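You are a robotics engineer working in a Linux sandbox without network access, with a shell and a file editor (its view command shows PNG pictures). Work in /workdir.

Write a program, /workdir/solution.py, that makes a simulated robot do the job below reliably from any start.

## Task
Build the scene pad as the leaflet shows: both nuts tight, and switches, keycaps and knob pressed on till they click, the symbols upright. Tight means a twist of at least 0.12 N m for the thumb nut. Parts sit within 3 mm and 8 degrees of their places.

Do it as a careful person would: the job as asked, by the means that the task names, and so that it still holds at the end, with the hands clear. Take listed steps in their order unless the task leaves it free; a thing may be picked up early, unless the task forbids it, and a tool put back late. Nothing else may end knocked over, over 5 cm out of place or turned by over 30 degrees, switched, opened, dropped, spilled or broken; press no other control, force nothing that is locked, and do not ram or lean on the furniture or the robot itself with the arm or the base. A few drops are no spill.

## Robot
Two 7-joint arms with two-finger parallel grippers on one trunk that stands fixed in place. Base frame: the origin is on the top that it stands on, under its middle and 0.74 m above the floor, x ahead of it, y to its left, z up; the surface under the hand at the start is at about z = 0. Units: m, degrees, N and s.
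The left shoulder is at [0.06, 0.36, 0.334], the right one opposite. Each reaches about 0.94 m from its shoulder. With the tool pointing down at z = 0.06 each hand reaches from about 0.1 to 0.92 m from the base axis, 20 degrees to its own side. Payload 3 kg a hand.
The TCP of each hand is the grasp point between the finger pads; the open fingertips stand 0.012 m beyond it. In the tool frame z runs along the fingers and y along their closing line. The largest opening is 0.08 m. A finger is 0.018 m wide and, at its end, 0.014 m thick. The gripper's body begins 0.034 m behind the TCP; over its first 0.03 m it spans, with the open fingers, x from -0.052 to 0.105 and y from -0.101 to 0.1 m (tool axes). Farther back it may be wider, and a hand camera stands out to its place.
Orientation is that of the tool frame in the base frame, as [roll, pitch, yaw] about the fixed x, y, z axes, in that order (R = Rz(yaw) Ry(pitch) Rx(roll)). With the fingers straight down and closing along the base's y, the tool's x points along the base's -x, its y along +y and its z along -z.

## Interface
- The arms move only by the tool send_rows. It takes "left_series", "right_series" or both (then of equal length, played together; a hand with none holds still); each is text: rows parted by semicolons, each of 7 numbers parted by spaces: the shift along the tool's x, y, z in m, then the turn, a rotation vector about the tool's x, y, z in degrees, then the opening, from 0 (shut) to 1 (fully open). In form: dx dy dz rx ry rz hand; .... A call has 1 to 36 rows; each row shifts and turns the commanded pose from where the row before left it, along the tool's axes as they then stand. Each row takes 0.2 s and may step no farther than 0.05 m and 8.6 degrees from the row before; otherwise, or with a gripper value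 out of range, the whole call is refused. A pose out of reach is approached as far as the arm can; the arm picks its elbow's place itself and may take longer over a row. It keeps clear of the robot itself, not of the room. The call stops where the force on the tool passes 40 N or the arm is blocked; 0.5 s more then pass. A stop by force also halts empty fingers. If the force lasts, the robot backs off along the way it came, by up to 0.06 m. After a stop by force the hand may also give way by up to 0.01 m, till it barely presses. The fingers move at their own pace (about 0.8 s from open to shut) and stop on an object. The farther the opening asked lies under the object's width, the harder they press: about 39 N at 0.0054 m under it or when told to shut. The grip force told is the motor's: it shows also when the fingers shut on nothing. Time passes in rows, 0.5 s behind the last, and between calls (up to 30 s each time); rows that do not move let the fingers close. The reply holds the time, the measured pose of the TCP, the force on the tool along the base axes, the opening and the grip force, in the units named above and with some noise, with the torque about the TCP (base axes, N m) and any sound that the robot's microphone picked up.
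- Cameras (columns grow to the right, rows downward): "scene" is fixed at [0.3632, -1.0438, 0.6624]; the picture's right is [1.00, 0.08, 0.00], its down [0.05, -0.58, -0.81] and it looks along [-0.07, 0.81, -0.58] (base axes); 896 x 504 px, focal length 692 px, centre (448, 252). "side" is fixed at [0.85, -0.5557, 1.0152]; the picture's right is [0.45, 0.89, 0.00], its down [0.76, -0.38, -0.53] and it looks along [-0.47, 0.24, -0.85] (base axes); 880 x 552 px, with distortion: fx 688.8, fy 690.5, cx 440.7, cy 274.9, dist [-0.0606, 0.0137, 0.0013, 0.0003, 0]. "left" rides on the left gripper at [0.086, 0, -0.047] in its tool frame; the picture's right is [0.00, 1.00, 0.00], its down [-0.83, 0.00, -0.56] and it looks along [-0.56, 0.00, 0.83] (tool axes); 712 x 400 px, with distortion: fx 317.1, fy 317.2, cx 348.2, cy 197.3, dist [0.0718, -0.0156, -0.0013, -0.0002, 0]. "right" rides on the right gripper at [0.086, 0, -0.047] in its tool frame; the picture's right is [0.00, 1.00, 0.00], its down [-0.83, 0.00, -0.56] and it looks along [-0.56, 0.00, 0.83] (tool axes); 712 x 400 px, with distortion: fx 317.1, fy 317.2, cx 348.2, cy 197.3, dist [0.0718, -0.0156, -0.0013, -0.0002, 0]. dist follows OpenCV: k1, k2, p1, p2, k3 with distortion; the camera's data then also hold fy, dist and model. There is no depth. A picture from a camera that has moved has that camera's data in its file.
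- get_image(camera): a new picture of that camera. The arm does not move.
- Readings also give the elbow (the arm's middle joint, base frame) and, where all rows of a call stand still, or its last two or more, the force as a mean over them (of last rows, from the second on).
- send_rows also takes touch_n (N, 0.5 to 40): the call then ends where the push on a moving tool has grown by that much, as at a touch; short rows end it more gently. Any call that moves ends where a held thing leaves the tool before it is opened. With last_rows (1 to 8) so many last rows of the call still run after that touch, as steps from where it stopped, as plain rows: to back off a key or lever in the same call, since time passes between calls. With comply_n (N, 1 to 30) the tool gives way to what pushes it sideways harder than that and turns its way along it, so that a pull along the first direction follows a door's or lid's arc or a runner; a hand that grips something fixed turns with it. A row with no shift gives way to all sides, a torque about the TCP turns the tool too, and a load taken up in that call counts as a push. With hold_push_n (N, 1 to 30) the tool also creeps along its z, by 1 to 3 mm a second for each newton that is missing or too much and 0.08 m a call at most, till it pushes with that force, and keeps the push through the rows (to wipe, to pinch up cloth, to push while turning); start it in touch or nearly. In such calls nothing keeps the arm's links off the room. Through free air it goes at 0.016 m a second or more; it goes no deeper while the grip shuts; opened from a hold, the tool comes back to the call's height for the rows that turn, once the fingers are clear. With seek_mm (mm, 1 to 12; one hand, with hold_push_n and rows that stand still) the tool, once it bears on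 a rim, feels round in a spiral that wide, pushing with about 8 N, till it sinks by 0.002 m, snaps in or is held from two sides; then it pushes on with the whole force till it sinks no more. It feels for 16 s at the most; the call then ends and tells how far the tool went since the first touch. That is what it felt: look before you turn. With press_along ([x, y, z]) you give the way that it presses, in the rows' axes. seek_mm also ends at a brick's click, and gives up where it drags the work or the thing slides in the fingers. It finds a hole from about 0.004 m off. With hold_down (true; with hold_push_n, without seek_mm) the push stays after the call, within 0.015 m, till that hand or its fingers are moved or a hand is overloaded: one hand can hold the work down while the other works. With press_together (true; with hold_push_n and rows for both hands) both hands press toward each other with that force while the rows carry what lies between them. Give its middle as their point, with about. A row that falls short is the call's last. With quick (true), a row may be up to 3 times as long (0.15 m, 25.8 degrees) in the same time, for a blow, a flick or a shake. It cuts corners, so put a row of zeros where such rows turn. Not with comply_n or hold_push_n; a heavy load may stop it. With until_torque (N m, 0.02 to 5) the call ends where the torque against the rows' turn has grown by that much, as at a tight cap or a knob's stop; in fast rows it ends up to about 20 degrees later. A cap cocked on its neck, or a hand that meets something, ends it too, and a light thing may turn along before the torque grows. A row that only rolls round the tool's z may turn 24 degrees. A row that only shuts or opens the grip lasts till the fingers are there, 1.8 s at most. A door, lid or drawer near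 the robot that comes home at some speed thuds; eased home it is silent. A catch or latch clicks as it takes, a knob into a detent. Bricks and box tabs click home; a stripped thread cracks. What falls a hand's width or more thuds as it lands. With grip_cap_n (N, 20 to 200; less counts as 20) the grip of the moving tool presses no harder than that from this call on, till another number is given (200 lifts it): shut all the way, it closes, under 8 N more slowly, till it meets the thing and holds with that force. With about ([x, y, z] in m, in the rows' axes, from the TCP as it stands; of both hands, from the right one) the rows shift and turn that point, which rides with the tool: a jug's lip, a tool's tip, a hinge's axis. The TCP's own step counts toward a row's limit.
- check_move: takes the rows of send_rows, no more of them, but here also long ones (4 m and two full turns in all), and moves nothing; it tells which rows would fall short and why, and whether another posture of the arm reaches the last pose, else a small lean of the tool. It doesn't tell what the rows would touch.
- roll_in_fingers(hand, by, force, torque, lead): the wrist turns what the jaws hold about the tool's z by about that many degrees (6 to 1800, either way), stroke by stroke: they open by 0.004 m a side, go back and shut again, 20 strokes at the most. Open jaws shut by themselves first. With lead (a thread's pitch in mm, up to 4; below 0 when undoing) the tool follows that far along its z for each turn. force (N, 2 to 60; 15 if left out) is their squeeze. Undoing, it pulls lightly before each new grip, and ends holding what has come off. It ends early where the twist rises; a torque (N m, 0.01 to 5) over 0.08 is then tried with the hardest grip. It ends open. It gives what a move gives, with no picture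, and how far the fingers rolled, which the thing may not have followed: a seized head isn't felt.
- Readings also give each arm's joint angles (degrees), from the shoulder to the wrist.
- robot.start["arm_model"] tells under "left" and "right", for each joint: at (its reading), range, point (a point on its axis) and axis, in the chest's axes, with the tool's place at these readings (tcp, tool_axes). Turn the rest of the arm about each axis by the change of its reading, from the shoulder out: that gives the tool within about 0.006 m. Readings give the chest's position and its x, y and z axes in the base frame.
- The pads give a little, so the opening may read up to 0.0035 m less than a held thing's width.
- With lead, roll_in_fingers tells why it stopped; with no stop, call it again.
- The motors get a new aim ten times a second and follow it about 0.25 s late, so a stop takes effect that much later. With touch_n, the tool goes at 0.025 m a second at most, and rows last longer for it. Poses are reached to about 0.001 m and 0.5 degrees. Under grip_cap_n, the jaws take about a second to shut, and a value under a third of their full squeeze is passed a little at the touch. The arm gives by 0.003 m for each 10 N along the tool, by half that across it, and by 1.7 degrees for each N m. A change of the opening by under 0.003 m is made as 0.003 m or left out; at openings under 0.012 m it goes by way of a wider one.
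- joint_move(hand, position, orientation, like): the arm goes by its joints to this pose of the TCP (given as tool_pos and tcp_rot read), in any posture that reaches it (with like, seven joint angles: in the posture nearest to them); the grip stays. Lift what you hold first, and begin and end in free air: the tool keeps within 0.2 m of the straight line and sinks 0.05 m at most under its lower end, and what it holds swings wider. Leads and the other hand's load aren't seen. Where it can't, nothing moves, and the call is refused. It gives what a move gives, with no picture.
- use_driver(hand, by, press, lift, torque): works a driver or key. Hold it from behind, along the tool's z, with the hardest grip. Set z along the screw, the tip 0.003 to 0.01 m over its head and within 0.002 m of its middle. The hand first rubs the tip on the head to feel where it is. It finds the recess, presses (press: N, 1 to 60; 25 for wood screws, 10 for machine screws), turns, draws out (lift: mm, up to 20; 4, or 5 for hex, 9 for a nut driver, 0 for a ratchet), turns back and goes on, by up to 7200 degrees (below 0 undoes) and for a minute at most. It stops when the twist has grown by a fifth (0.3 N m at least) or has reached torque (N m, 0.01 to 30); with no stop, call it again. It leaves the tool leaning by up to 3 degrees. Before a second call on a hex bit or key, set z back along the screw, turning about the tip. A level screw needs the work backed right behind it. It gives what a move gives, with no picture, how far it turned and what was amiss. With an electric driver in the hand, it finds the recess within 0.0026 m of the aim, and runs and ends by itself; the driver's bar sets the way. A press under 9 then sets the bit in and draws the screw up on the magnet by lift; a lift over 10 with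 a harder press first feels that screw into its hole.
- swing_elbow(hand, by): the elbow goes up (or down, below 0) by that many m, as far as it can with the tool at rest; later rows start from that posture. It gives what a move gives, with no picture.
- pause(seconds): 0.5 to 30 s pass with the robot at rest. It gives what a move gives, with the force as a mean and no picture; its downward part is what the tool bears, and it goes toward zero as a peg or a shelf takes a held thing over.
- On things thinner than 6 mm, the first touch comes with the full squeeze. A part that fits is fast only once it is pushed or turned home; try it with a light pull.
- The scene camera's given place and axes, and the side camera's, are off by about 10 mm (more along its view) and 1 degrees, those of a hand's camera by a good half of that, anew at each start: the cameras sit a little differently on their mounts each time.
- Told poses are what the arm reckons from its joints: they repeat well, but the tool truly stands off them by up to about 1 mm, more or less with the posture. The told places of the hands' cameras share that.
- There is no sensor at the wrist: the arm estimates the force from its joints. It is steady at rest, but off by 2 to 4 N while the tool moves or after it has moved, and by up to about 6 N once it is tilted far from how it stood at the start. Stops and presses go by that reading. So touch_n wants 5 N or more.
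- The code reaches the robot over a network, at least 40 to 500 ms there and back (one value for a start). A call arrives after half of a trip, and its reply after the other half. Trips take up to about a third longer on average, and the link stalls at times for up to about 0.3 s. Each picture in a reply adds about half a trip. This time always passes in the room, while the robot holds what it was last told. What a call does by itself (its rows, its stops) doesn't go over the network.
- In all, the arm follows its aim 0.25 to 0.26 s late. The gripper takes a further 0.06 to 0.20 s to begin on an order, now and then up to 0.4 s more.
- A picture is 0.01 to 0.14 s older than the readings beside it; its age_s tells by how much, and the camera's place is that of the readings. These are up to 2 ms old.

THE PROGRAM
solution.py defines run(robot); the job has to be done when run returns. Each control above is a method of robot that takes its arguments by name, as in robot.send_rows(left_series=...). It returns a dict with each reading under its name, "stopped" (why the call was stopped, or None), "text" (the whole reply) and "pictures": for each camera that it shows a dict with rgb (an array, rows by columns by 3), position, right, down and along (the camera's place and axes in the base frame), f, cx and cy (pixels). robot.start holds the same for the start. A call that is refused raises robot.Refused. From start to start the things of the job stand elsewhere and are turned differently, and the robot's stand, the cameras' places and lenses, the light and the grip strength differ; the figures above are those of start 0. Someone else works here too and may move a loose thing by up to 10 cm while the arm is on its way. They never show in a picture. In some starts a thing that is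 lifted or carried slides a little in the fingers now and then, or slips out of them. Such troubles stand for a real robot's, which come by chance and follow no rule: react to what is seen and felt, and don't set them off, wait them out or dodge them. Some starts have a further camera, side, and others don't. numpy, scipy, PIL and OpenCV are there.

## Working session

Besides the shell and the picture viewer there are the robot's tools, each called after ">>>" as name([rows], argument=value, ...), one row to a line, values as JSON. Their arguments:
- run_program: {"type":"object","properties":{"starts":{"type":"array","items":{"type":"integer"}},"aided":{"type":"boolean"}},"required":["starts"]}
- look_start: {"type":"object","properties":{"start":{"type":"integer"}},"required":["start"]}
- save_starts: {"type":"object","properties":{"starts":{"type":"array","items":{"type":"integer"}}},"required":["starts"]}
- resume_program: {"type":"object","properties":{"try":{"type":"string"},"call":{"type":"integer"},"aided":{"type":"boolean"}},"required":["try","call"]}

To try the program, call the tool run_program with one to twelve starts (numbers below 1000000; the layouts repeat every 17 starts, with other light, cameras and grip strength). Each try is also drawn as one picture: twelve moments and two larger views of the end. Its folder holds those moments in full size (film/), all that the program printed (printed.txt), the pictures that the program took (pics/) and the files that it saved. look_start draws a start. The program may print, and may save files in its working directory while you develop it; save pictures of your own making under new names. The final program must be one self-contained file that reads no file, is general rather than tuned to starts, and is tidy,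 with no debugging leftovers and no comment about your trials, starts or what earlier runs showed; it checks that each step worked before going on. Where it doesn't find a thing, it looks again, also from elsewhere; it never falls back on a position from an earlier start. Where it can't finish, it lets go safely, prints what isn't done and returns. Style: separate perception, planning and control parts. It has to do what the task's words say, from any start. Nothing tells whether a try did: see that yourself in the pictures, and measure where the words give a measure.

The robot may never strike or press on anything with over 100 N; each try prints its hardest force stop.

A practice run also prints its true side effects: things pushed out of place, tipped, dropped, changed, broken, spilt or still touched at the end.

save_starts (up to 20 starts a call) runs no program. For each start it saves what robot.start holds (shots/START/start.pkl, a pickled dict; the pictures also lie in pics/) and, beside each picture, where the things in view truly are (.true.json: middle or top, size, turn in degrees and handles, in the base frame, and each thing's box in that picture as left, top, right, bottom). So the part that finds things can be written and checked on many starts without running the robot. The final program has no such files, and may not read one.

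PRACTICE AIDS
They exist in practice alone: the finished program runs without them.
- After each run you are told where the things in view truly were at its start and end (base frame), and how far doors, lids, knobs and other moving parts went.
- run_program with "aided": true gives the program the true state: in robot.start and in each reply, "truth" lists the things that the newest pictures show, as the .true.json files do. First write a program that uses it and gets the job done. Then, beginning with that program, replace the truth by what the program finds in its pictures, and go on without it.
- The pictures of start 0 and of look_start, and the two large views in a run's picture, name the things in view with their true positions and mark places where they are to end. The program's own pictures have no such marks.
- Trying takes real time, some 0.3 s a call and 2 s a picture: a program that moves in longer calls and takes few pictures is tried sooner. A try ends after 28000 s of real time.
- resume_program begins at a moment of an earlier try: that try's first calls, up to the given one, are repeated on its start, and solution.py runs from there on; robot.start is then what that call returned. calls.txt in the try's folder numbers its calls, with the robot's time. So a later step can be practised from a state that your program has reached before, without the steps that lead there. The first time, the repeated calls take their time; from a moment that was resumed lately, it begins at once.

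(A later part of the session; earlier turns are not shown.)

```bash
cd /workdir; cat src/c_watch.py src/e_room.py
```

```text
PAD_BOX = np.array([176, 76, 16]) * MM
LOOK_ALIKES = {"nut": ["pause"], "pause": ["nut"], "knob": ["stop"], "stop": ["knob"], "record": ["switch"],
               "switch": ["stop", "record", "knob"]}
Portrait = namedtuple("Portrait", "arm view pad")            # a view of the pad from above, and the pad's pose in it


def unlikeness(kind, blob):
    names = [kind.name] + LOOK_ALIKES.get(kind.name, [])
    return names.index(blob.name) if blob.name in names else np.inf


class Bench:
    """What is known about the table: the pad, the leaflet, the loose parts and the ground not yet searched."""

    def __init__(self, leaflet, pad):
        self.leaflet, self.pad = leaflet, pad
        self.mounted = []
        self.sheets = {"board": None, "plate": None}        # those that lie loose, with their poses once seen
        self.rest = None                                    # where the plate lay on its rails
        self.blobs = []
        self.suspect = None                                 # where a part fell, till one is taken again
        self.astray = set()                                 # names of the kinds that fell or were missed
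        self.letdowns = []                                  # poses at which a part was expected but wasn't there
        self.underside = np.zeros(3)                        # which way it faces, if the last part was laid on its side
        self.search_anew()

    def search_anew(self):
        cells = ground((0, 0), 0.52, 0.04).reshape(-1, 3)
        cells = apply(self.pad, cells[(np.abs(cells[:, :2]) > (0.12, 0.07)).any(1)]) * [1, 1, 0]
        self.unseen = cells[self.in_the_open(cells, 0.025)]

    def in_the_open(self, places, margin):
        """Whether the places are on the table round the pad, and neither under nor behind the leaflet."""
        x, y, _ = apply(inv(self.leaflet), places).T
        near = (np.abs(apply(inv(self.pad), places)[..., :2]) < np.array([0.56, 0.38]) - 1.6 * margin).all(-1)
        return near & ((np.abs(x) > LEAFLET_WIDTH / 2 + margin) | (y < -margin))

    def note(self, view):
        """Replaces what was known by what the view shows, as far as it shows it well."""
        eye = place_of(view.camera)
        self.note_sheets(view)
        view = view.without(box_corners(self.pad, PAD_BOX), box_corners(self.pad, (0.155, 0.05, 0.04)))
        for pose in self.sheets.values():
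            if pose is not None:
                view.hide(box_corners(pose, (*SHEET, PLATE_THICK), 2 * MM))

        def shown(places):
            around = np.reshape(places, (-1, 1, 3)) + square(36, z=8)
            near = (np.abs(around - eye)[..., :2] < min(1.5 * eye[2], 0.33)).all((1, 2))
            return near & view.plan(np.ones(view.hidden.shape, np.uint8), around).all(1)

        fresh = [blob for blob in blobs(view) if self.in_the_open(blob.place, 0)]
        kept = []
        for old in self.blobs:
            twins = [k for k, new in enumerate(fresh) if norm(new.place - old.place) < 0.018]
            if twins and fresh[twins[0]].distance > (1.3 if fresh[twins[0]].alone >= old.alone else 0.7) * old.distance:
                fresh[twins[0]] = old
            elif not twins and not shown(old.place)[0]:
                kept.append(old)
        self.blobs = kept + fresh
        if len(self.unseen):
            self.unseen = self.unseen[~shown(self.unseen)]

    def note_sheets(self, view):
        eye = place_of(view.camera)
        for name in self.sheets:
            if eye[2] > 0.2:
                stencil = sheet_stencil(SHEET_COLOURS[name], 10)
                pose, score = best_match([view], stencil, eye, min(1.6 * eye[2], 0.7), 5 * MM, range(0, 180, 6))
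                if score > 0.75:
                    self.sheets[name] = raised(pose, 8 * MM)

    def leads(self, kind, unlikely=False):
        """Rough poses at which such a part may lie, the likeliest first."""
        if kind.name in SHEET_COLOURS:
            return [pose for pose in [self.sheets.get(kind.name)] if pose is not None]
        middle = place_of(self.pad) if self.suspect is None else self.suspect
        ranked = sorted(self.blobs, key=lambda blob: (not blob.alone, unlikeness(kind, blob), norm(blob.place - middle)))
        return [frame(blob.place) for blob in ranked if unlikely or blob.alone and unlikeness(kind, blob) < np.inf]

    def false_leads(self):
        return [a for a, b in itertools.combinations(self.letdowns, 2) if apart(a, b) < 0.012]

    def as_laid(self, kind, pose):
        """A knob on its side looks the same from both ends, but its underside faces the way it was laid."""
        return pose @ turn("z", 180 * (kind is KNOB_ON_SIDE and pose[:3, 0] @ self.underside < 0))

    def at_pad(self, sheet):
        """Whether a sheet at this pose leaves no room for a finger between itself and the pad."""
        rim = apply(inv(self.pad) @ sheet, patch(*np.divide(SHEET, MM), rim=1))
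        return (np.abs(rim[:, :2]) < PAD_BOX[:2] / 2 + 0.026).all(1).any()

    def other_lies(self, kind, pose):
        """The fallen kinds that have to be reckoned with at this pose."""
        alike = any(unlikeness(kind, blob) < np.inf for blob in self.blobs if apart(frame(blob.place), pose) < 0.015)
        return FALLEN.get(kind.name, []) if alike and kind.name in self.astray else []

    def neighbours(self, part):
        """Kinds and rough poses of the small parts that lie close to this one, the nearest first."""
        others = [(SMALL_KINDS[blob.name], frame(blob.place)) for blob in self.blobs if blob.alone]
        return sorted((pair for pair in others if 0.015 < apart(pair[1], part) < 0.13), key=lambda pair: apart(pair[1], part))

    def next_to_search(self):
        """The unseen place nearest to the suspect one, or else to the pad; it then counts as searched."""
        middle = place_of(self.pad) if self.suspect is None else self.suspect
        place = self.unseen[norm(self.unseen - middle, axis=1).argmin()]
        self.unseen = self.unseen[norm(self.unseen - place, axis=1) > 0.06]
        return place

    def taken(self, kind, pose):
        self.blobs = [blob for blob in self.blobs if apart(frame(blob.place), pose) > 0.015]
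        self.sheets.pop(kind.name, None)
        self.suspect, self.letdowns = None, []
        if kind is PLATE and self.rest is None and pose[2, 3] > 8 * MM:
            self.rest = pose

    def laid_down(self, kind, pose):
        if kind.name in SHEET_COLOURS:
            self.sheets[kind.name] = pose
        else:
            self.blobs.append(Blob(apply(pose, (0, 0, 8 * MM)) * [1, 1, 0], kind.name, 0.2, True))
            self.underside = pose[:3, 2 if tilt_of(pose) > 45 else 0]

    def missed(self, kind):
        self.astray.add(kind.name)
        self.search_anew()

    def dropped(self, kind, place):
        """A part fell near this place: the search starts there."""
        if kind.name in SHEET_COLOURS:
            self.sheets[kind.name] = None
        self.missed(kind)
        self.suspect = place * [1, 1, 0]

    def clutter(self, but=None):
        """Balls that stand for what lies on the table, without the part at the given pose."""
        balls = [(*blob.place[:2], 0.006, 0.0125) for blob in self.blobs
                 if (blob.alone or blob.name != "knob") and (but is None or apart(frame(blob.place), but) > 0.015)]
        balls += [(*apply(self.pad, (*pin, 0.031)), 0.006) for pin in STUDS + [SHAFT] * bool(self.mounted)]
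        balls += [(*apply(self.pad @ seat.pose, (0, 0, seat.kind.size[2] - 0.007)), 0.0105) for seat in self.mounted[2:]]
        slabs = [(self.pad, PAD_BOX, 0.003)] + [(self.pad, SHEET, PLATE_Z - 0.01)] * (len(self.mounted) >= 2)
        slabs += [(pose, SHEET, 0.0) for pose in self.sheets.values()
                  if pose is not None and (but is None or apart(pose, but) > 0.03)]
        for pose, size, height in slabs:
            places = np.meshgrid(*(np.linspace(-0.5, 0.5, count) * (side - 0.018) for side, count in zip(size, (12, 4))))
            balls += [(*apply(pose, (x, y, height)), 0.01) for x, y in zip(*map(np.ravel, places))]
        rest, ahead = (self.sheets.get("plate"), 0.14) if self.rest is None else (self.rest, 0.04)
        if rest is not None:                                # its rails may lie to either side till the plate is seen closely
            balls += [(*apply(rest, (x, y, 0))[:2], 0.006, 0.007) for x in (-0.045, 0.045) for y in np.arange(-0.135, ahead, 0.01)]
        return np.array(balls)

    @property
    def top(self):
        """The edges and the stencil of the pad as far as it is built."""
        if len(self.mounted) >= 2:
            return partial(built_edges, self.mounted), sheet_stencil("orange", PLATE_Z / MM)
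        if self.mounted:
            return covered_base_edges, sheet_stencil("green", DECK_Z / MM)
        return base_edges, BASE_STENCIL

    def track_pad(self, views, wide=False):
        """Measures the pad anew, since it slides easily. Tells whether it was found."""
        edges, stencil = self.top
        guess = level(*place_of(self.pad), yaw_of(self.pad))
        if wide:
            yaws = yaw_of(guess) + np.arange(-60, 61, 4)
            guess = best_match(views, stencil, place_of(guess), 0.25, 3 * MM, yaws)[0]
        for reaches, needed in (((5, 3, 2, 1.5), 0.7), ((20, 15, 10, 7, 5, 3, 2, 1.5), 0.42)):
            sighting = settle(edges, views, guess, (4 * MM, 4 * MM, 1.5 * MM, 0.3, 0.3, 3), reaches)
            if sighting.support > needed and sighting.count > 24:
                self.pad = sighting.pose
                return True
        return False

    def relief(self, points):
        """Heights of the pad, as far as it is built, at points of its frame."""
        boxes = [((0, 0), PAD_BOX[:2], 9 * MM), ((0, 0), SHEET, PLATE_Z)]
        boxes += [(pin, 6 * MM, top) for pin, top in zip(STUDS + [SHAFT], (STUD_TOP, STUD_TOP, SHAFT_TOP))]
        for seat in self.mounted[2:]:
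            top = seat.pose[2, 3] + seat.kind.size[2]
            boxes += [(seat.pose[:2, 3], seat.kind.width, top - 3.5 * MM * (seat.kind is SWITCH)), (seat.pose[:2, 3], 5 * MM, top)]
        return np.max([top * (np.abs(points[..., :2] - middle) < np.divide(size, 2)).all(-1) for middle, size, top in boxes], 0)

    def stray(self, portrait, view):
        """Points of the pad's frame that fill a thing which has come to lie on or at the pad since the portrait; or None."""
        grid = ground((0, 0), 0.12, MM)[55:-55] + (0, 0, 0.025)
        (old, was_shown), (new, shown) = (
            [own.plan(image, apply(pad, grid)) for image in (cv2.GaussianBlur(own.tints, (0, 0), 0.8), np.ones(own.hidden.shape))]
            for own, pad in ((portrait.view, portrait.pad), (view, self.pad)))
        weights, leeway = np.float32([0.6, 1, 0.7]), np.ones((3, 3))
        change = norm((new - np.clip(new, cv2.erode(old, leeway), cv2.dilate(old, leeway))) * weights, axis=2)
        change = np.where(self.relief(grid) > 0, change, np.minimum(change, 1.3 * norm(new * weights, axis=2)))
        odd = ramp(change, 0.1, 0.22) * (was_shown * shown > 0)
        lumps = cv2.GaussianBlur(odd, (0, 0), 5)
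        if lumps.max() < 0.25:
            return None
        points = grid[(odd > 0.5) & (norm(grid - grid.reshape(-1, 3)[lumps.argmax()], axis=2) < 0.016)]
        rays = points - place_of(inv(self.pad) @ view.camera)
        layers = [points + rays * (z - 0.025) / rays[:, 2:] for z in np.arange(0.046, 0.005, -0.002)]
        return next(layer for layer in layers if layer[0, 2] < np.percentile(self.relief(layer), 70) + 7 * MM)


def ball_gaps(balls, others):
    """Smallest gap for each posture between its balls and the others, which stand still or move with it."""
    if others.ndim == 2:
        distances = cdist(balls[..., :3].reshape(-1, 3), others[:, :3]).reshape(*balls.shape[:2], -1)
    else:
        distances = norm(balls[:, :, None, :3] - others[:, None, :, :3], axis=-1)
    return (distances - balls[:, :, None, 3] - others[..., None, :, 3]).min((1, 2))


TRAVEL_FLOOR = 0.055
BERTH = 0.032                                               # the robot keeps its hands at least that far from itself
ELBOW_ROOM = 0.17                                           # what any arm needs round its shoulder to turn
JOINT_WEIGHTS = np.array([1, 1.5, 1, 1, 0.7, 0.7, 0.2])


class Room:
    """Where the arms may go.

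    At first they stay high and over the ground that the robot covered at the start. Once the leaflet is found,
    they keep off it and in front of its back, where a wall may be.
    """

    def __init__(self, arms):
        self.arms, self.leaflet, self.clutter = arms, None, None
        self.at_start = np.r_[self.robot_balls(), [[*SHOULDER * (1, way, 1), ELBOW_ROOM] for way in (1, -1)]]
        self.fence = self._fence(turn("z", np.arange(0, 360, 10.0))[:, :3, 0], 0.02)

    def _fence(self, normals, slack):
        return np.c_[normals, (self.at_start[:, :3] @ normals.T + self.at_start[:, 3:]).max(0) + slack]

    def robot_balls(self, without=None):
        """The mast and the arms. Once the room is furnished, the arm that doesn't work waits on its perch."""
        resting = without is not None and self.leaflet is not None
        return np.concatenate([MAST_BALLS] + [np.r_[arm.chain.foot, arm.chain.balls(PERCH if resting else arm.q)[0]]
                                              for arm in self.arms if arm is not without])

    def in_the_way(self, arm, q):
        """The balls of the robot that can hide the table from this arm's camera."""
        return np.r_[self.robot_balls(without=arm), arm.chain.foot, arm.chain.balls(q)[0, :FIRST_BALL[6]]]

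    def furnish(self, leaflet, backward):
        corners = leaflet_corners(leaflet)
        self.leaflet = ConvexHull(corners).equations
        self.fence = self._fence(backward[None], 0.0)
        self.fence[0, 3] = max(self.fence[0, 3], (corners @ backward).max() - 0.02)

    def clearance(self, arm, q, load=NO_LOAD, at_work=False):
        """For each posture, the smallest gap that is left beyond the margins; below zero it isn't safe.

        The arm travels high over the clutter and well away from the robot; at work it may come close to both.
        """
        balls = arm.chain.balls(q, load)
        middles, radii, heights = balls[..., :3], balls[..., 3], balls[..., 2] - balls[..., 3]
        _, shoulder, _, elbow, forearm, wrist, hand, held = FIRST_BALL
        other, berth = self.robot_balls(without=arm), BERTH + (0.0 if at_work else 0.009)
        gaps = [((self.fence[:, 3] - middles @ self.fence[:, :3].T).min(2) - radii).min(1),
                ball_gaps(balls[:, shoulder:], other[:len(MAST_BALLS)]) - (0.0 if at_work else 0.012),
                ball_gaps(balls[:, shoulder:], other[len(MAST_BALLS):]) - berth,
                ball_gaps(balls[:, forearm:], arm.chain.foot) - berth,
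                ball_gaps(balls[:, forearm + 2:], balls[:, :shoulder]) - berth,
                ball_gaps(balls[:, wrist:], balls[:, shoulder:elbow - 2]) - berth * 0.7,
                ball_gaps(balls[:, hand:], balls[:, elbow:wrist - 2]),
                heights[:, shoulder:hand].min(1) - TRAVEL_FLOOR]
        if self.leaflet is not None:
            gaps.append(((middles @ self.leaflet[:, :3].T + self.leaflet[:, 3]).max(2) - radii).min(1) - 0.015)
        if not at_work:
            gaps.append(heights[:, forearm:].min(1) - (LEAFLET_HEIGHT + 0.03 if self.leaflet is None else TRAVEL_FLOOR))
        elif self.clutter is not None:
            body = slice(hand, held - FINGER_BALLS)
            gaps.append(ball_gaps(balls[:, body], self.clutter) - 0.002)
        return np.min(gaps, 0)

    def awkwardness(self, arm, q, load=NO_LOAD, at_work=False):
        """A cost for each posture: infinite if it isn't safe, low with the elbow up, a straight wrist and room."""
        q = np.atleast_2d(q)
        clearance, slack = self.clearance(arm, q, load, at_work), arm.chain.slack(q)
        cost = (0.3 * np.abs(q[:, 2]) + 0.4 * np.maximum(0, np.abs(q[:, 4]) - 45) + np.maximum(0, q[:, 3] - 160)
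                + 3 * np.maximum(0, 8 - slack) + 2000 * np.maximum(0, 0.012 - clearance))
        barred = (cdist(q[:, :6], arm.barred[:, :6], "chebyshev") < 10).any(1)
        return np.where((clearance > 0) & (slack > 1.5) & ~barred, cost, np.inf)

    def posture(self, arm, hover, work=None, load=NO_LOAD):
        """The best posture to travel to at the hovering pose, from which the tool can go on to work; and its cost."""
        above, below = arm.chain.postures(hover), arm.chain.postures(hover if work is None else work)
        if not len(above) or not len(below):
            return None, np.inf
        costs = self.awkwardness(arm, above, load)
        if work is not None:
            leaps = cdist(above, below, "chebyshev")
            onward = self.awkwardness(arm, below, load, True) + np.where(leaps < 60, np.maximum(0, leaps - 25), np.inf)
            costs = np.maximum(costs, onward.min(1))
        costs += 0.04 * np.abs(above - arm.q).sum(1)
        return (above[costs.argmin()], costs.min()) if np.isfinite(costs.min()) else (None, np.inf)

    def hand_room(self, tool):
        """The gap that any hand at this pose has to the mast and the arms' feet, beyond what it must keep."""
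        hand = np.c_[apply(tool, HAND_BALLS[:, :3]), HAND_BALLS[:, 3]][None]
        return min(ball_gaps(hand, MAST_BALLS)[0], *(ball_gaps(hand, arm.chain.foot)[0] - BERTH for arm in self.arms))

    def straight_way(self, arm, goal, load):
        """Tool poses that lead gently along a straight line to the goal posture; None if the arm can't follow it."""
        tools = arm.chain.tool(np.linspace(arm.q, goal, 30))
        start, end = tools[[0, -1]]
        yaw = np.diff(np.unwrap([yaw_of(tool) for tool in tools], period=360)).sum()
        lean = [frame(rotation=pose[:3, :3]) for pose in (start, turn("z", -yaw) @ end)]
        count = int(max(norm(place_of(end) - place_of(start)) / 0.024, (abs(yaw) + norm(untwist(inv(lean[0]) @ lean[1]))) / 8))
        poses = [frame(place_of(start) + share * (place_of(end) - place_of(start))) @ turn("z", share * yaw) @ blend(*lean, share)
                 for share in np.linspace(0, 1, count + 2)]
        postures = [arm.q]
        for pose in poses[1:]:
            postures.append(arm.chain.follow(postures[-1], pose))
            if postures[-1] is None:
                return None
        self.clutter = None
        if (self.clearance(arm, np.array(postures[1:]), load, True) > 0).all() and np.abs(postures[-1] - goal).max() < 70:
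            return poses

    def routes(self, arm, goal, load, dice):
        """Yields lists of postures that lead to the goal along free, straight joint paths, shortest first."""
        start = arm.q
        needed = min(0.0, self.clearance(arm, start, load)[0] - 2 * MM)

        def clear(postures):
            return self.clearance(arm, postures, load) >= np.minimum(0, needed + np.abs(postures - start).max(1) * 0.5 * MM)

        def free(a, b):
            return clear(joint_line(a, b)[::6]).all() and clear(joint_line(a, b)).all()

        def toward(a, b):
            postures = joint_line(a, b)[:24]
            return postures[max(0, np.cumprod(clear(postures) & (arm.chain.slack(postures) > 1)).sum() - 1)]

        if free(start, goal):
            yield [goal]
        vias = start + dice.uniform(0, 1, (500, 1)) * (goal - start)
        vias += dice.normal(size=vias.shape) * dice.uniform(5, 40, (500, 1))
        vias = vias[(arm.chain.slack(vias) > 4) & (self.clearance(arm, vias, load) > 5 * MM)]
        for via in sorted(vias, key=lambda via: length(start, via, goal))[:100]:
            if free(start, via) and free(via, goal):
                yield [via, goal]
        ways = filter(None, (grown_way(goal, start, toward, dice) for _ in range(4)))
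        for way in sorted((taut(taut(way, free)[::-1], free) for way in ways), key=lambda way: length(*way)):
            yield way[1:]


def joint_line(start, end):
    return np.linspace(start, end, int(np.abs(end - start).max() / 2.5) + 2)


def length(*way):
    return sum(norm((b - a) * JOINT_WEIGHTS) for a, b in zip(way, way[1:]))


def grown_way(start, goal, toward, dice):
    """Grows a tree of free joint paths from either end till the two meet. Gives the postures along them, or None."""
    trees = [[start]], [[goal]]
    for attempt in range(1000):
        grown, other = trees[attempt % 2], trees[1 - attempt % 2]
        target = grown[dice.integers(len(grown))][-1] + dice.normal(size=7) * 40
        for tree in (grown, other, other, other):
            path = tree[norm(([path[-1] for path in tree] - target) * JOINT_WEIGHTS, axis=1).argmin()]
            reached = toward(path[-1], target)
            if np.array_equal(reached, path[-1]):
                break
            tree.append(path + [reached])
            if tree is grown:
                target = reached
            elif np.array_equal(reached, target):
                return trees[0][-1] + trees[1][-1][-2::-1]


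def taut(way, free):
    """The way with its corners cut."""
    way, rest = way[:1], np.concatenate([np.linspace(a, b, 5)[1:] for a, b in zip(way, way[1:])])
    while len(rest):
        rest = rest[next((k for k in range(len(rest) - 1, 0, -1) if free(way[-1], rest[k])), 0):]
        way, rest = way + [rest[0]], rest[1:]
    return way


def legs(chain, start, end):
    """Splits a straight joint path till the tool keeps near the straight line, and not far under it, on each leg."""
    places = chain.tool(np.linspace(start, end, 9))[:, :3, 3]
    astray = norm(places - np.linspace(places[0], places[-1], 9), axis=1).max()
    if astray < 0.14 and places[:, 2].min() > places[[0, -1], 2].min() - 0.035:
        return [end]
    middle = (start + end) / 2
    return legs(chain, start, middle) + legs(chain, middle, end)
```

```bash
cd /workdir; cat src/f_grasp.py; cat dev/x_log.py; cat dev/st.sh
```

```text
# ------------------------------------------------------------------------------------------------------
# Where to look from, and how to take and set down a part
# ------------------------------------------------------------------------------------------------------

MOUNT = frame((0.086, 0, -0.047), Rotation.from_euler("xyz", (-34.2, 0, 90), degrees=True).as_matrix())
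TIPS_TO_TOOL = DOWN @ shift(z=-FINGERTIP)
EASY = 90                                                   # a plan that costs less needs no alternative
ROLL = shift(z=8 * MM) @ turn("y", 83) @ shift(z=-8 * MM)   # as far as the hand can lean between taking and laying down
HOVER = 0.085                                               # height of the TCP over a place of work
ANY_WAY = {5: 10, 18: 5, 34.2: 2, 48: 7}                    # leans of a camera from the vertical, with their costs
FROM_ABOVE = {5: 0, 18: 26, 34.2: 60}


def finger_corners(gap):
    """Corners of the two fingers in the tool frame."""
    profile = ((0, FINGERTIP), (0.0145, FINGERTIP), (0.028, -0.03), (0, -0.035))
    return [np.array([(x, way * (gap / 2 + y), z) for x in (-0.0095, 0.0095) for y, z in profile]) for way in (1, -1)]


def looking(point, yaw, lean, distance):
    """The tool pose from which the camera sees the point in its middle, leaning from the vertical toward the yaw."""
    camera = level(*point, yaw) @ DOWN @ turn("y", 34.2 - lean) @ frame(rotation=MOUNT[:3, :3]) @ shift(z=-distance)
    return camera @ inv(MOUNT)


def hovering(kind, tool):
    """The pose, back along the fingers, at which the hand travels to and from a place of work."""
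    height = HOVER + 0.01 * (kind is BOARD or kind is PLATE) + 0.08 * max(0.0, -tool[2, 0])
    return backed(tool, height - tool[2, 3])


def tips_of(tool):
    return apply(tool, (0, 0, FINGERTIP))


def lowest_point(tool):
    """Height of the fingertips, or of the hand's body if that is lower."""
    balls = np.r_[HAND_BALLS[:-FINGER_BALLS], [(x, 0, FINGERTIP, 0) for x in (-0.009, 0.009)]]
    return (apply(tool, balls[:, :3])[:, 2] - balls[:, 3]).min()


def opening_for(kind):
    return min(FULL_OPENING, kind.width + 0.012)


def load_of(kind, held):
    """Balls for a part that has this pose in the tool frame; small parts vanish between the fingers."""
    if kind.name not in SHEET_COLOURS:
        return NO_LOAD
    places = [(x, y, 0) for x in np.linspace(-0.07, 0.07, 8) for y in (-0.019, 0.019)]
    return np.c_[apply(held, places), np.full(len(places), 0.014)]


def fingers_clear(tool, opening, clutter):
    """Whether the open fingers can come straight down to this pose."""
    tips = tool @ shift(z=FINGERTIP)
    x, y, z = apply(inv(level(*place_of(tips), yaw_of(tips))), clutter[:, :3]).T
    lean = 0.016 * tool[2, 0] / tool[2, 2]
    along = np.maximum(np.abs(x - lean / 2) - 0.009 - abs(lean) / 2, 0)
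    gaps = np.hypot(along, np.maximum(np.abs(y) - opening / 2 - 0.016, 0))
    return bool(((gaps > clutter[:, 3]) | (z + clutter[:, 3] < lowest_point(tool) - tips[2, 3] - 0.3 * MM)
                 | (z - clutter[:, 3] > 0.03)).all())


# Ways to get at a part in a corner, with their risks: how the hand leans, how far the fingers reach past the
# part's middle (mm), and how askew they close on a square part.
TILTS = {0: 0, -12: 4, 15: 4, -22: 9, 30: 8, -33: 16, 43: 14, 50: 20, 55: 30, 58: 45}
BITES = {9: 0, 5: 3, 2: 9, -0.5: 20, -2.5: 35, -4: 55}
SKEWS = {0: 0, -11: 8, 11: 8, -22: 22, 22: 22}


def leaning_grips(kind):
    """Pairs of a risk and a grip, the surest first."""
    if kind.name in SHEET_COLOURS:
        return [(risk + yaw / 9, raised(grip, 0.009 * abs(np.sin(np.radians(tilt)))) @ turn("z", yaw) @ turn("y", tilt) @ TIPS_TO_TOOL)
                for tilt, risk in TILTS.items() for grip in kind.grips for yaw in ((0, 90) if kind is BOARD else (0,))]
    grips, round_part = [], kind.turns == 12
    for tilt, bite, skew in itertools.product(TILTS, BITES, (0, 15) if round_part else SKEWS):
        tool = turn("y", tilt) @ TIPS_TO_TOOL
        tool = raised(tool, 0.7 * MM - lowest_point(tool))
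        angle = np.radians(abs(tilt)) + 1e-6
        ahead = min(0.009 * np.cos(angle), (kind.waist - tips_of(tool)[2]) / np.tan(angle))
        short = ahead - bite * MM
        risk = TILTS[tilt] + BITES[bite] + (0 if round_part else SKEWS[skew])
        if (bite > 0 or not round_part) and short + 0.009 * np.cos(angle) > -2 * MM:
            grips += [(risk, turn("z", yaw_of(grip) + skew) @ shift(np.copysign(1, tilt) * short) @ tool) for grip in kind.grips]
    return sorted(grips, key=lambda pair: pair[0])


ROLLING_GRIPS = [(0, shift(MM, 0, 0.7 * MM - lowest_point(tool)) @ tool)
                 for tool in (turn("y", -33) @ TIPS_TO_TOOL, turn("z", 180) @ turn("y", 50) @ TIPS_TO_TOOL)]

# How to move a part: the arm, the tool's pose on the part, and the part's pose at its goal.
Plan = namedtuple("Plan", "cost arm grip goal")


class Planner:
    def __init__(self, room, bench, dice):
        self.room, self.bench, self.dice = room, bench, dice
        self.failed = []                                    # arms, with the poses at which they couldn't take a part

    def outlook(self, arms, point, distance, leans):
        """The arm and posture that see the point most easily, from farther off if need be; or None."""
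        self.room.clutter = self.bench.clutter()
        options = []
        for farther, (rank, arm) in itertools.product((0, 0.04, 0.08, 0.14), enumerate(arms)):
            for yaw, lean in itertools.product(range(0, 360, 45), leans):
                q, cost = self.room.posture(arm, looking(point, yaw, lean, distance + farther))
                if q is not None and self._sees(arm, q, point):
                    options.append((cost + 25 * rank + leans[lean] + 600 * farther, arm, q))
            if options and min(option[0] for option in options) < 30 + 1000 * farther + 25 * rank:
                break
        return min(options, key=lambda option: option[0])[1:] if options else None

    def _sees(self, arm, q, point):
        line = np.linspace(place_of(arm.chain.tool(q) @ MOUNT), point, 20)
        on_leaflet = ((line @ self.room.leaflet[:, :3].T + self.room.leaflet[:, 3]).max(1) < 0.01).any()
        return not on_leaflet and ball_gaps(np.c_[line, np.zeros(20)][None], self.room.in_the_way(arm, q))[0] > 0.012

    def calibration_postures(self, arm):
        """Over the base: one posture with the hand rolled all round, and two off to the sides."""
        self.room.clutter = None

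        def over(x, height):
            options = [self.room.posture(arm, self.bench.pad @ level(x, 0, height, yaw) @ DOWN) for yaw in range(0, 360, 45)]
            return min(options, key=lambda option: option[1])[0]

        middle = over(0, 0.13)
        rolled = [] if middle is None else [np.r_[middle[:6], roll] for roll in (85, 0, -85, -170)]
        postures = rolled + [q for q in (over(-0.06, 0.19), over(0.06, 0.19)) if q is not None]
        return [q for q in postures if self.room.clearance(arm, q)[0] > 0]

    def easiest(self, arm, tools):
        return min(tools, key=lambda tool: self._reach(arm, None, tool))

    def _reach(self, arm, kind, tool, load=NO_LOAD):
        return self.room.posture(arm, hovering(kind, tool), tool, load)[1]

    def _hopeless(self, arm, tool):
        """Whether the arm has failed at a pose much like this one, and with no less room."""
        return any(other is arm and apart(pose, tool) < 0.025 and norm(untwist(inv(pose) @ tool)[3:]) < 13
                   and self.room.hand_room(tool) < self.room.hand_room(pose) + 1.5 * MM for other, pose in self.failed)

    def _takes(self, arms, kind, part, grips):
        """Plans, as yet without a goal, for the first few of the grips (with their risks) that can be made."""
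        self.room.clutter = self.bench.clutter(but=part)
        obstacles = np.concatenate([self.room.clutter, MAST_BALLS] + [arm.chain.foot for arm in arms])
        plans = []
        for risk, grip in grips:
            tool = part @ grip
            if len(plans) >= 24 or lowest_point(tool) < -6 * MM:
                continue
            if self.room.hand_room(tool) > 0 and fingers_clear(tool, opening_for(kind), obstacles):
                tried = [Plan(self._reach(arm, kind, tool) + 12 * rank + risk, arm, grip, None)
                         for rank, arm in enumerate(arms) if not self._hopeless(arm, tool)]
                plans += [plan for plan in tried if np.isfinite(plan.cost)]
        return sorted(plans, key=lambda plan: plan.cost)

    def _deliveries(self, kind, takes, goals, fits, weight=1):
        known, plans = {}, []
        for take, goal in itertools.product(takes, goals):
            tool = goal @ take.grip
            key = (take.arm.side, *np.round(tool[:3].ravel(), 3))
            if key not in known:
                known[key] = self._reach(take.arm, kind, tool, load_of(kind, inv(take.grip))) if fits(tool) else np.inf
            plans.append(take._replace(cost=take.cost + weight * known[key], goal=goal))
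        return sorted((plan for plan in plans if np.isfinite(plan.cost)), key=lambda plan: plan.cost)

    def to_seat(self, arms, part, seat):
        """Plans that take the part straight to its seat, with the goal in the pad's frame."""
        kind, pad = seat.kind, self.bench.pad
        takes = self._takes(arms, kind, part, [(0, grip @ TIPS_TO_TOOL) for grip in kind.grips])
        self.room.clutter = None
        goals = [pad @ seat.pose @ turn("z", 360 * k / kind.turns) for k in range(kind.turns)]
        between_rows = kind.name not in ("board", "plate", "nut")
        plans = self._deliveries(kind, takes, goals, lambda tool: not between_rows or abs(tool[:3, 1] @ pad[:3, 1]) > 0.99, 2)
        return [plan._replace(goal=inv(pad) @ plan.goal) for plan in plans]

    def at_seat(self, arms, seat):
        """The arm and the tool pose with which the fingertips come down most easily on the top of a part in its seat."""
        self.room.clutter = None
        tools = [self.bench.pad @ raised(seat.pose, seat.kind.size[2]) @ turn("z", yaw) @ TIPS_TO_TOOL for yaw in (0, 180)]
        return min(itertools.product(arms, tools), key=lambda pair: self._reach(pair[0], None, pair[1]))

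    def off_pad(self, arms, stray):
        """Plans to take, from above, the thing that fills these points of the pad; each with the fingers' opening.

        The fingers are to get as low as the parts round it allow, with some room to both sides of it.
        """
        swept = patch(90, 20)[:, [1, 0, 2]]
        swept = swept[np.abs(swept[:, 1]) > 5 * MM]
        options = []
        for yaw, margin, offset in itertools.product(range(0, 180, 15), (14, 9, 4), (0, -4, 4)):
            low, high = np.percentile(apply(turn("z", -yaw), stray)[:, :2], (2, 98), axis=0)
            width = np.clip(high[1] - low[1], 0.016, 0.028)
            tips, opening = turn("z", yaw) @ shift(*(low + high) / 2 + (offset * MM, 0)), width + margin * MM
            flare = 3 * np.maximum(np.abs(swept[:, 1]) - opening / 2 - 0.015, 0)
            floor = (self.bench.relief(apply(tips, swept)) - flare).max()
            options.append(((2 * floor + width) / MM - 0.5 * margin + abs(offset), raised(tips, floor + MM), opening))
        self.room.clutter = None
        plans = []
        for (cost, tips, opening), arm, yaw in itertools.product(sorted(options, key=lambda option: option[0])[:12], arms, (0, 180)):
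            grip = tips @ turn("z", yaw) @ TIPS_TO_TOOL
            plans.append((Plan(cost + 0.1 * self._reach(arm, None, self.bench.pad @ grip), arm, grip, None), opening))
        return sorted((pair for pair in plans if np.isfinite(pair[0].cost)), key=lambda pair: pair[0].cost)

    def free_spots(self, kind, but=None):
        """Poses for the part on bare table near the pad, where both arms reach it easily; the best first."""
        pad, sheet = self.bench.pad, kind.name in SHEET_COLOURS
        places = apply(pad, ground((0, 0), 0.3, 0.02).reshape(-1, 3) * [1, 0.7, 1]) * [1, 1, 0]
        spots = np.array([level(*place, yaw_of(pad) + yaw) for place in places for yaw in range(0, 180 if sheet else 1, 30)])

        def room(balls):
            local = (balls[:, :2] - spots[:, None, :2, 3]) @ spots[:, :2, :2]
            return (norm(np.maximum(np.abs(local) - kind.size[:2] / 2, 0), axis=2) - balls[:, 3]).min(1, initial=1.0)

        leaflet = np.array(beads(*leaflet_corners(self.bench.leaflet)[[0, 3]], 0.04, 20))
        free = room(np.r_[self.bench.clutter(but), leaflet]) - 4 * MM
        known = room(np.c_[self.bench.unseen, np.full(len(self.bench.unseen), 0.02)]) > 0
        places = spots[:, :3, 3]
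        reaches = cdist(places[:, :2], [SHOULDER[:2], SHOULDER[:2] * (1, -1)])
        strain = np.abs(reaches - np.clip(reaches, 0.36, 0.66)).sum(1) + np.maximum(0, 0.25 - norm(places, axis=1))
        merit = 4 * np.minimum(free, 0.035) - strain - 0.15 * norm(places - place_of(pad), axis=1) + 0.1 * known
        usable = (free > 6 * MM) & (apply(inv(self.bench.leaflet), places)[:, 1] < 0)
        chosen = []
        for spot in spots[usable][np.argsort(-merit[usable])]:
            if len(chosen) < 24 and all(apart(spot, other) > 0.03 or yaw_of(spot) != yaw_of(other) for other in chosen):
                chosen.append(spot)
        return chosen

    def _leads_on(self, kind, part):
        """Whether a sheet can go from there straight to its seat, or a fallen part can be rolled there."""
        if kind.name in SHEET_COLOURS:
            return bool(self.to_seat(self.room.arms, part, SEATS[kind is PLATE]))
        to_roll = kind.edges and not kind.marks and tilt_of(part) < 45
        return not to_roll or bool(self._takes(self.room.arms, kind, raised(part, -2 * MM), ROLLING_GRIPS))

    def aside(self, kind, takes, part=None, lie=np.eye(4)):
        """Plans that bring a part, taken in one of these ways, to a free spot and leave it lying so."""
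        clutter, makeshift = self.bench.clutter(but=part), []
        for spot in self.free_spots(kind, part) if takes else []:
            self.room.clutter = clutter
            goals = [spot @ turn("z", yaw) @ lie for yaw in range(0, 360, 180 if kind.name in SHEET_COLOURS else 90)]
            plans = self._deliveries(kind, takes, goals, lambda tool: fingers_clear(tool, opening_for(kind), clutter))
            fit = [goal for goal in goals if any(plan.goal is goal for plan in plans) and self._leads_on(kind, goal)]
            if fit:
                return [plan for plan in plans if any(plan.goal is goal for goal in fit)]
            makeshift = makeshift or plans
        return makeshift

    def rolls(self, arms, kind, part):
        """Plans that lay a fallen part on its next side, rolling it toward its x or any way that looks the same."""
        for spin in turn("z", self.dice.permutation(kind.turns) * 360 / kind.turns):
            plans = self.aside(kind, self._takes(arms, kind, part @ spin, ROLLING_GRIPS), part, ROLL)
            if plans:
                return [plan._replace(grip=spin @ plan.grip, goal=plan.goal @ inv(spin)) for plan in plans]
        return []

    def drag(self, arms, kind, part):
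        """The arm, the pose with its shut fingers on a sheet that lies against the pad, and the pose to draw it to."""
        outward = np.sign(part[:3, 1] @ (place_of(part) - place_of(self.bench.pad)))
        tips, way = apply(part, (0, 0.014 * outward, kind.size[2])), 0.035 * outward * unit(part[:3, 1] * (1, 1, 0))
        self.room.clutter = None
        tools = [level(*tips, yaw_of(part) + yaw) @ TIPS_TO_TOOL for yaw in (90, -90, 0, 180)]
        arm, tool = min(itertools.product(arms, tools), key=lambda pair: self._reach(pair[0], kind, pair[1]))
        return arm, tool, frame(way) @ tool

    def out_of_corner(self, arms, kind, part):
        """Plans that move a part which is hard to get at to a free spot, with the hand leaning if need be."""
        takes = self._takes(arms, kind, part, leaning_grips(kind))
        return next(filter(None, (self.aside(kind, takes[k:k + 4], part) for k in range(0, len(takes), 4))), [])

import pickle, builtins, time
np.set_printoptions(precision=3, suppress=True, linewidth=170)
_LOG = open('log.txt', 'w'); PICS = []
def note(*a): builtins.print(*a, file=_LOG, flush=True)
_call = Link.call
Link.count = 0
TIME_LIMIT = [3300]
def _logged(self, name, **k):
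    t = self.readings['time_s']
    try: r = _call(self, name, **k)
    except NoWay as e:
        note('   REFUSED', name, str(e)[:100], np.round(k.get('like', []))); raise
    Link.count += 1
    if r.get('time_s', 0) > TIME_LIMIT[0]: raise RuntimeError('dev time limit')
    if name == 'get_image':
        self.last = r; return r
    side = k.get('hand') or ('left' if 'left_series' in k else 'right')
    lines = [l for l in r['text'].split('\n') if not l.startswith(('left_', 'right_', 'time_s', 'chest', 'head', 'stops so', 'right joints allow', 'left joints allow'))]
    opts = {a: b for a, b in k.items() if a not in ('hand', 'position', 'orientation', 'like', 'left_series', 'right_series')}
    what = 'joint' if name == 'joint_move' else '%d rows' % (k[side + '_series'].count(';') + 1) if name == 'send_rows' else name
    extra = ' dq %s' % np.round(np.array(r[side + '_joint angles']) - k['like']).astype(int).tolist() if 'like' in k else ''
    note('   #%d %.1f %s %s %s' % (Link.count, r['time_s'], side[0], what, opts or ''), np.round(np.array(r[side + '_tool_pos']) * 1e3, 1).tolist(), r[side + '_tcp_rot'], 'q', np.round(r[side + '_joint angles']).astype(int).tolist(), extra, 'F', r[side + '_force'], 'Mz %.2f gap %.1f' % (r[side + '_moment'][2], r[side + '_finger_gap'] * 1e3), ' / '.join(l[:230] for l in lines).replace("; the commanded pose now lies on the row's line, as far along as the tool got", ''))
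    return r
Link.call = _logged
def _can(self, *poses):
    steps = [untwist(inv(a) @ b) for a, b in zip((self.aim, *poses), poses)]
    text = self.link.robot.check_move(**self.rows(steps))['text']; Link.count += 1
    note('   #%d check' % Link.count, text[:260].replace('\n', ' ')); return 'fall short' not in text
Arm.can_reach = _can
_look = Arm.look
def _looked(self):
    v = _look(self); r = self.link.last
    pic = dict(r['pictures'][self.side]); pic['rgb'] = cv2.imencode('.png', pic['rgb'])[1]
    PICS.append(dict(n=Link.count, side=self.side, pic=pic, fix=self.camera_fix, gap=self.gap, readings={k: x for k, x in self.link.readings.items() if k not in ('pictures', 'text', 'truth')}, truth=r.get('truth')))
    v.number = len(PICS) - 1
    note('   #%d picture %d' % (Link.count, v.number))
    return v
Arm.look = _looked

_depth = [0]
def _short(x):
    if isinstance(x, np.ndarray) and x.shape == (4, 4): return fmt(x)
    if isinstance(x, np.ndarray) and x.ndim == 2 and x.shape[1] == 3: return '%d points at %s +- %s' % (len(x), np.round(x.mean(0) * 1e3, 1), np.round(x.std(0) * 1e3, 1))
    if isinstance(x, Sighting): return '%s %.2f/%d' % (fmt(x.pose), x.support, x.count)
    if isinstance(x, Kind): return x.name + ('' if x.marks else '/lump' if not x.edges else '/fallen%d' % [k is x for k in FALLEN[x.name]].index(True))
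    if isinstance(x, Seat): return x.label
    if isinstance(x, Arm): return x.side
    if isinstance(x, Plan): return 'Plan(%.0f %s %s)' % (x.cost, x.arm.side[0], fmt(x.grip))
    if isinstance(x, View): return 'view%d' % getattr(x, 'number', -1)
    if isinstance(x, (list, tuple)): return '(' + ', '.join(_short(y) for y in x[:3]) + (' ..%d' % len(x) if len(x) > 3 else '') + ')'
    if isinstance(x, float): return '%.4f' % x
    if callable(x): return getattr(x, '__name__', None) or x.func.__name__ + ' ' + ' '.join(a for a in x.args if isinstance(a, str))
    return str(x)[:60].replace('\n', '')
def _wrap(owner, name, before=True, after=True):
    f = getattr(owner, name)
    def g(self, *a, **k):
        if before: note('>', name, _short(a), k or '')
        t = time.process_time()
        try: r = f(self, *a, **k)
        except Setback as e:
            if before and not hasattr(e, 'told'): e.told = 1; note('! SETBACK in', name, e)
            raise
        if after and (r is not None or not before): note('<', name, _short(r), '%.1fs' % (time.process_time() - t))
        return r
    setattr(owner, name, g)
for _n in 'get_bearings calibrate feel_deck examine find take set_down put_aside insert screw_tight touch_top fasten find_pad mount recover set_upright pluck clear_pad portray_pad find_stray let_go'.split():
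    if hasattr(Job, _n): _wrap(Job, _n)
for _n in 'to_seat aside out_of_corner outlook rolls off_pad'.split(): _wrap(Planner, _n, False)
for _n in 'touch press screw'.split(): _wrap(Arm, _n, False)
_wrap(Bench, 'next_to_search', False)
FITS = []; _settle = settle; _quiet = [0]
def settle(shape, views, guess, *a, **k):
    s = _settle(shape, views, guess, *a, **k)
    if not _quiet[0]:
        import sys
        who = sys._getframe(1).f_code.co_name
        FITS.append(dict(who=who, shape=_short(shape), views=[getattr(v, 'number', -1) for v in views], guess=guess, pose=s.pose, support=s.support))
        note('  fit', who, _short(shape), [getattr(v, 'number', -1) for v in views], _short(s), 'moved', fmt(inv(guess) @ s.pose), *(['in hand', fmt(inv(views[0].tool) @ s.pose)] if 'hold' in who else []))
    return s
_discover = discover
def discover(kind, view, rough):
    _quiet[0] = 1; s = _discover(kind, view, rough); _quiet[0] = 0
    FITS.append(dict(who='discover', shape=kind.name + '_edges', views=[view.number], guess=rough, pose=s.pose, support=s.support))
    note('  discover', _short(kind), view.number, _short(s), 'from', fmt(rough)); return s
_cfb = camera_fix_and_base
def camera_fix_and_base(views, guess):
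    r = _cfb(views, guess); note('  camera', _short(r)); return r
_run = run
def save():
    for k in range(0, len(PICS), 60): pickle.dump(PICS[k:k + 60], open('log%02d.pkl' % (k // 60), 'wb'))
    pickle.dump(FITS, open('fits.pkl', 'wb'))
def run(robot):
    try: _run(robot)
    except Exception:
        import traceback; note(traceback.format_exc()); builtins.print('TIME LIMIT' if 'dev time limit' in traceback.format_exc()[-60:] else traceback.format_exc()[-600:])
    finally: save()
_insert = Job.insert
def _inserted(self, seat, goal):
    _insert(self, seat, goal)
    arm = self.arm; view = self.picture(arm); pad = self.bench.pad
    self.bench.track_pad([view])
    note('  ENTERED', seat.label, arm.side, view.number, 'over %.2f' % (self.over_home(seat) * 1e3), 'table %.2f' % (arm.table_z * 1e3), 'seat-held in tool', np.round(1e3 * (place_of(inv(view.tool) @ self.bench.pad @ goal) - place_of(arm.held)), 2), 'pad z %.2f' % (self.bench.pad[2, 3] * 1e3))
    self.bench.pad = pad
Job.insert = _inserted
_faint = faint_fit
def faint_fit(shape, view, guess, reach):
    s = _faint(shape, view, guess, reach)
    if not _quiet[0]:
        FITS.append(dict(who='faint', shape='knob_edges', views=[getattr(view, 'number', -1)], guess=guess, pose=s.pose, support=s.support))
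        note('  fit recognise faint', getattr(view, 'number', -1), _short(s), 'in hand', fmt(inv(view.tool) @ s.pose))
    return s

_stray = Bench.stray; STRAYS = []
def _strayed(self, portrait, view):
    STRAYS.append(dict(old=portrait.view.number, new=view.number, old_pad=portrait.pad, pad=self.pad, mounted=[s.label for s in self.mounted], hidden=(portrait.view.hidden, view.hidden)))
    pickle.dump(STRAYS, open('strays.pkl', 'wb'))
    r = _stray(self, portrait, view); note('  STRAY', portrait.view.number, view.number, _short(r)); return r
Bench.stray = _strayed
_fit_leaflet = fit_leaflet
def fit_leaflet(views, guess):
    r = _fit_leaflet(views, guess); note('  LEAFLET', fmt(r), 'from', fmt(guess)); return r
#!/bin/bash
# st.sh RUN PATTERN [count] [skip]: the story of a run from the first line that matches
grep -v "^   #\|^   REF\|^  fit\|< outlook\|< touch\|< examine\|< find \|> take\|> try_to\|< try_to\|< aside\|> recover\|> move_aside" /workdir/runs/$1/log.txt | sed -E 's/Plan\(([0-9]+) (.) [^)]*\)/\1\2/g; s/([0-9])\.[0-9]{2}( |\])/\1\2/g; s/\| -?0 -?0 /| /g; s/ [0-9.]+s$//; s/ from \[.*//; s/discover/d/' | sed -n "/$2/,\$p" | tail -n +${4:-1} | head -${3:-40} | cut -c1-110
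```

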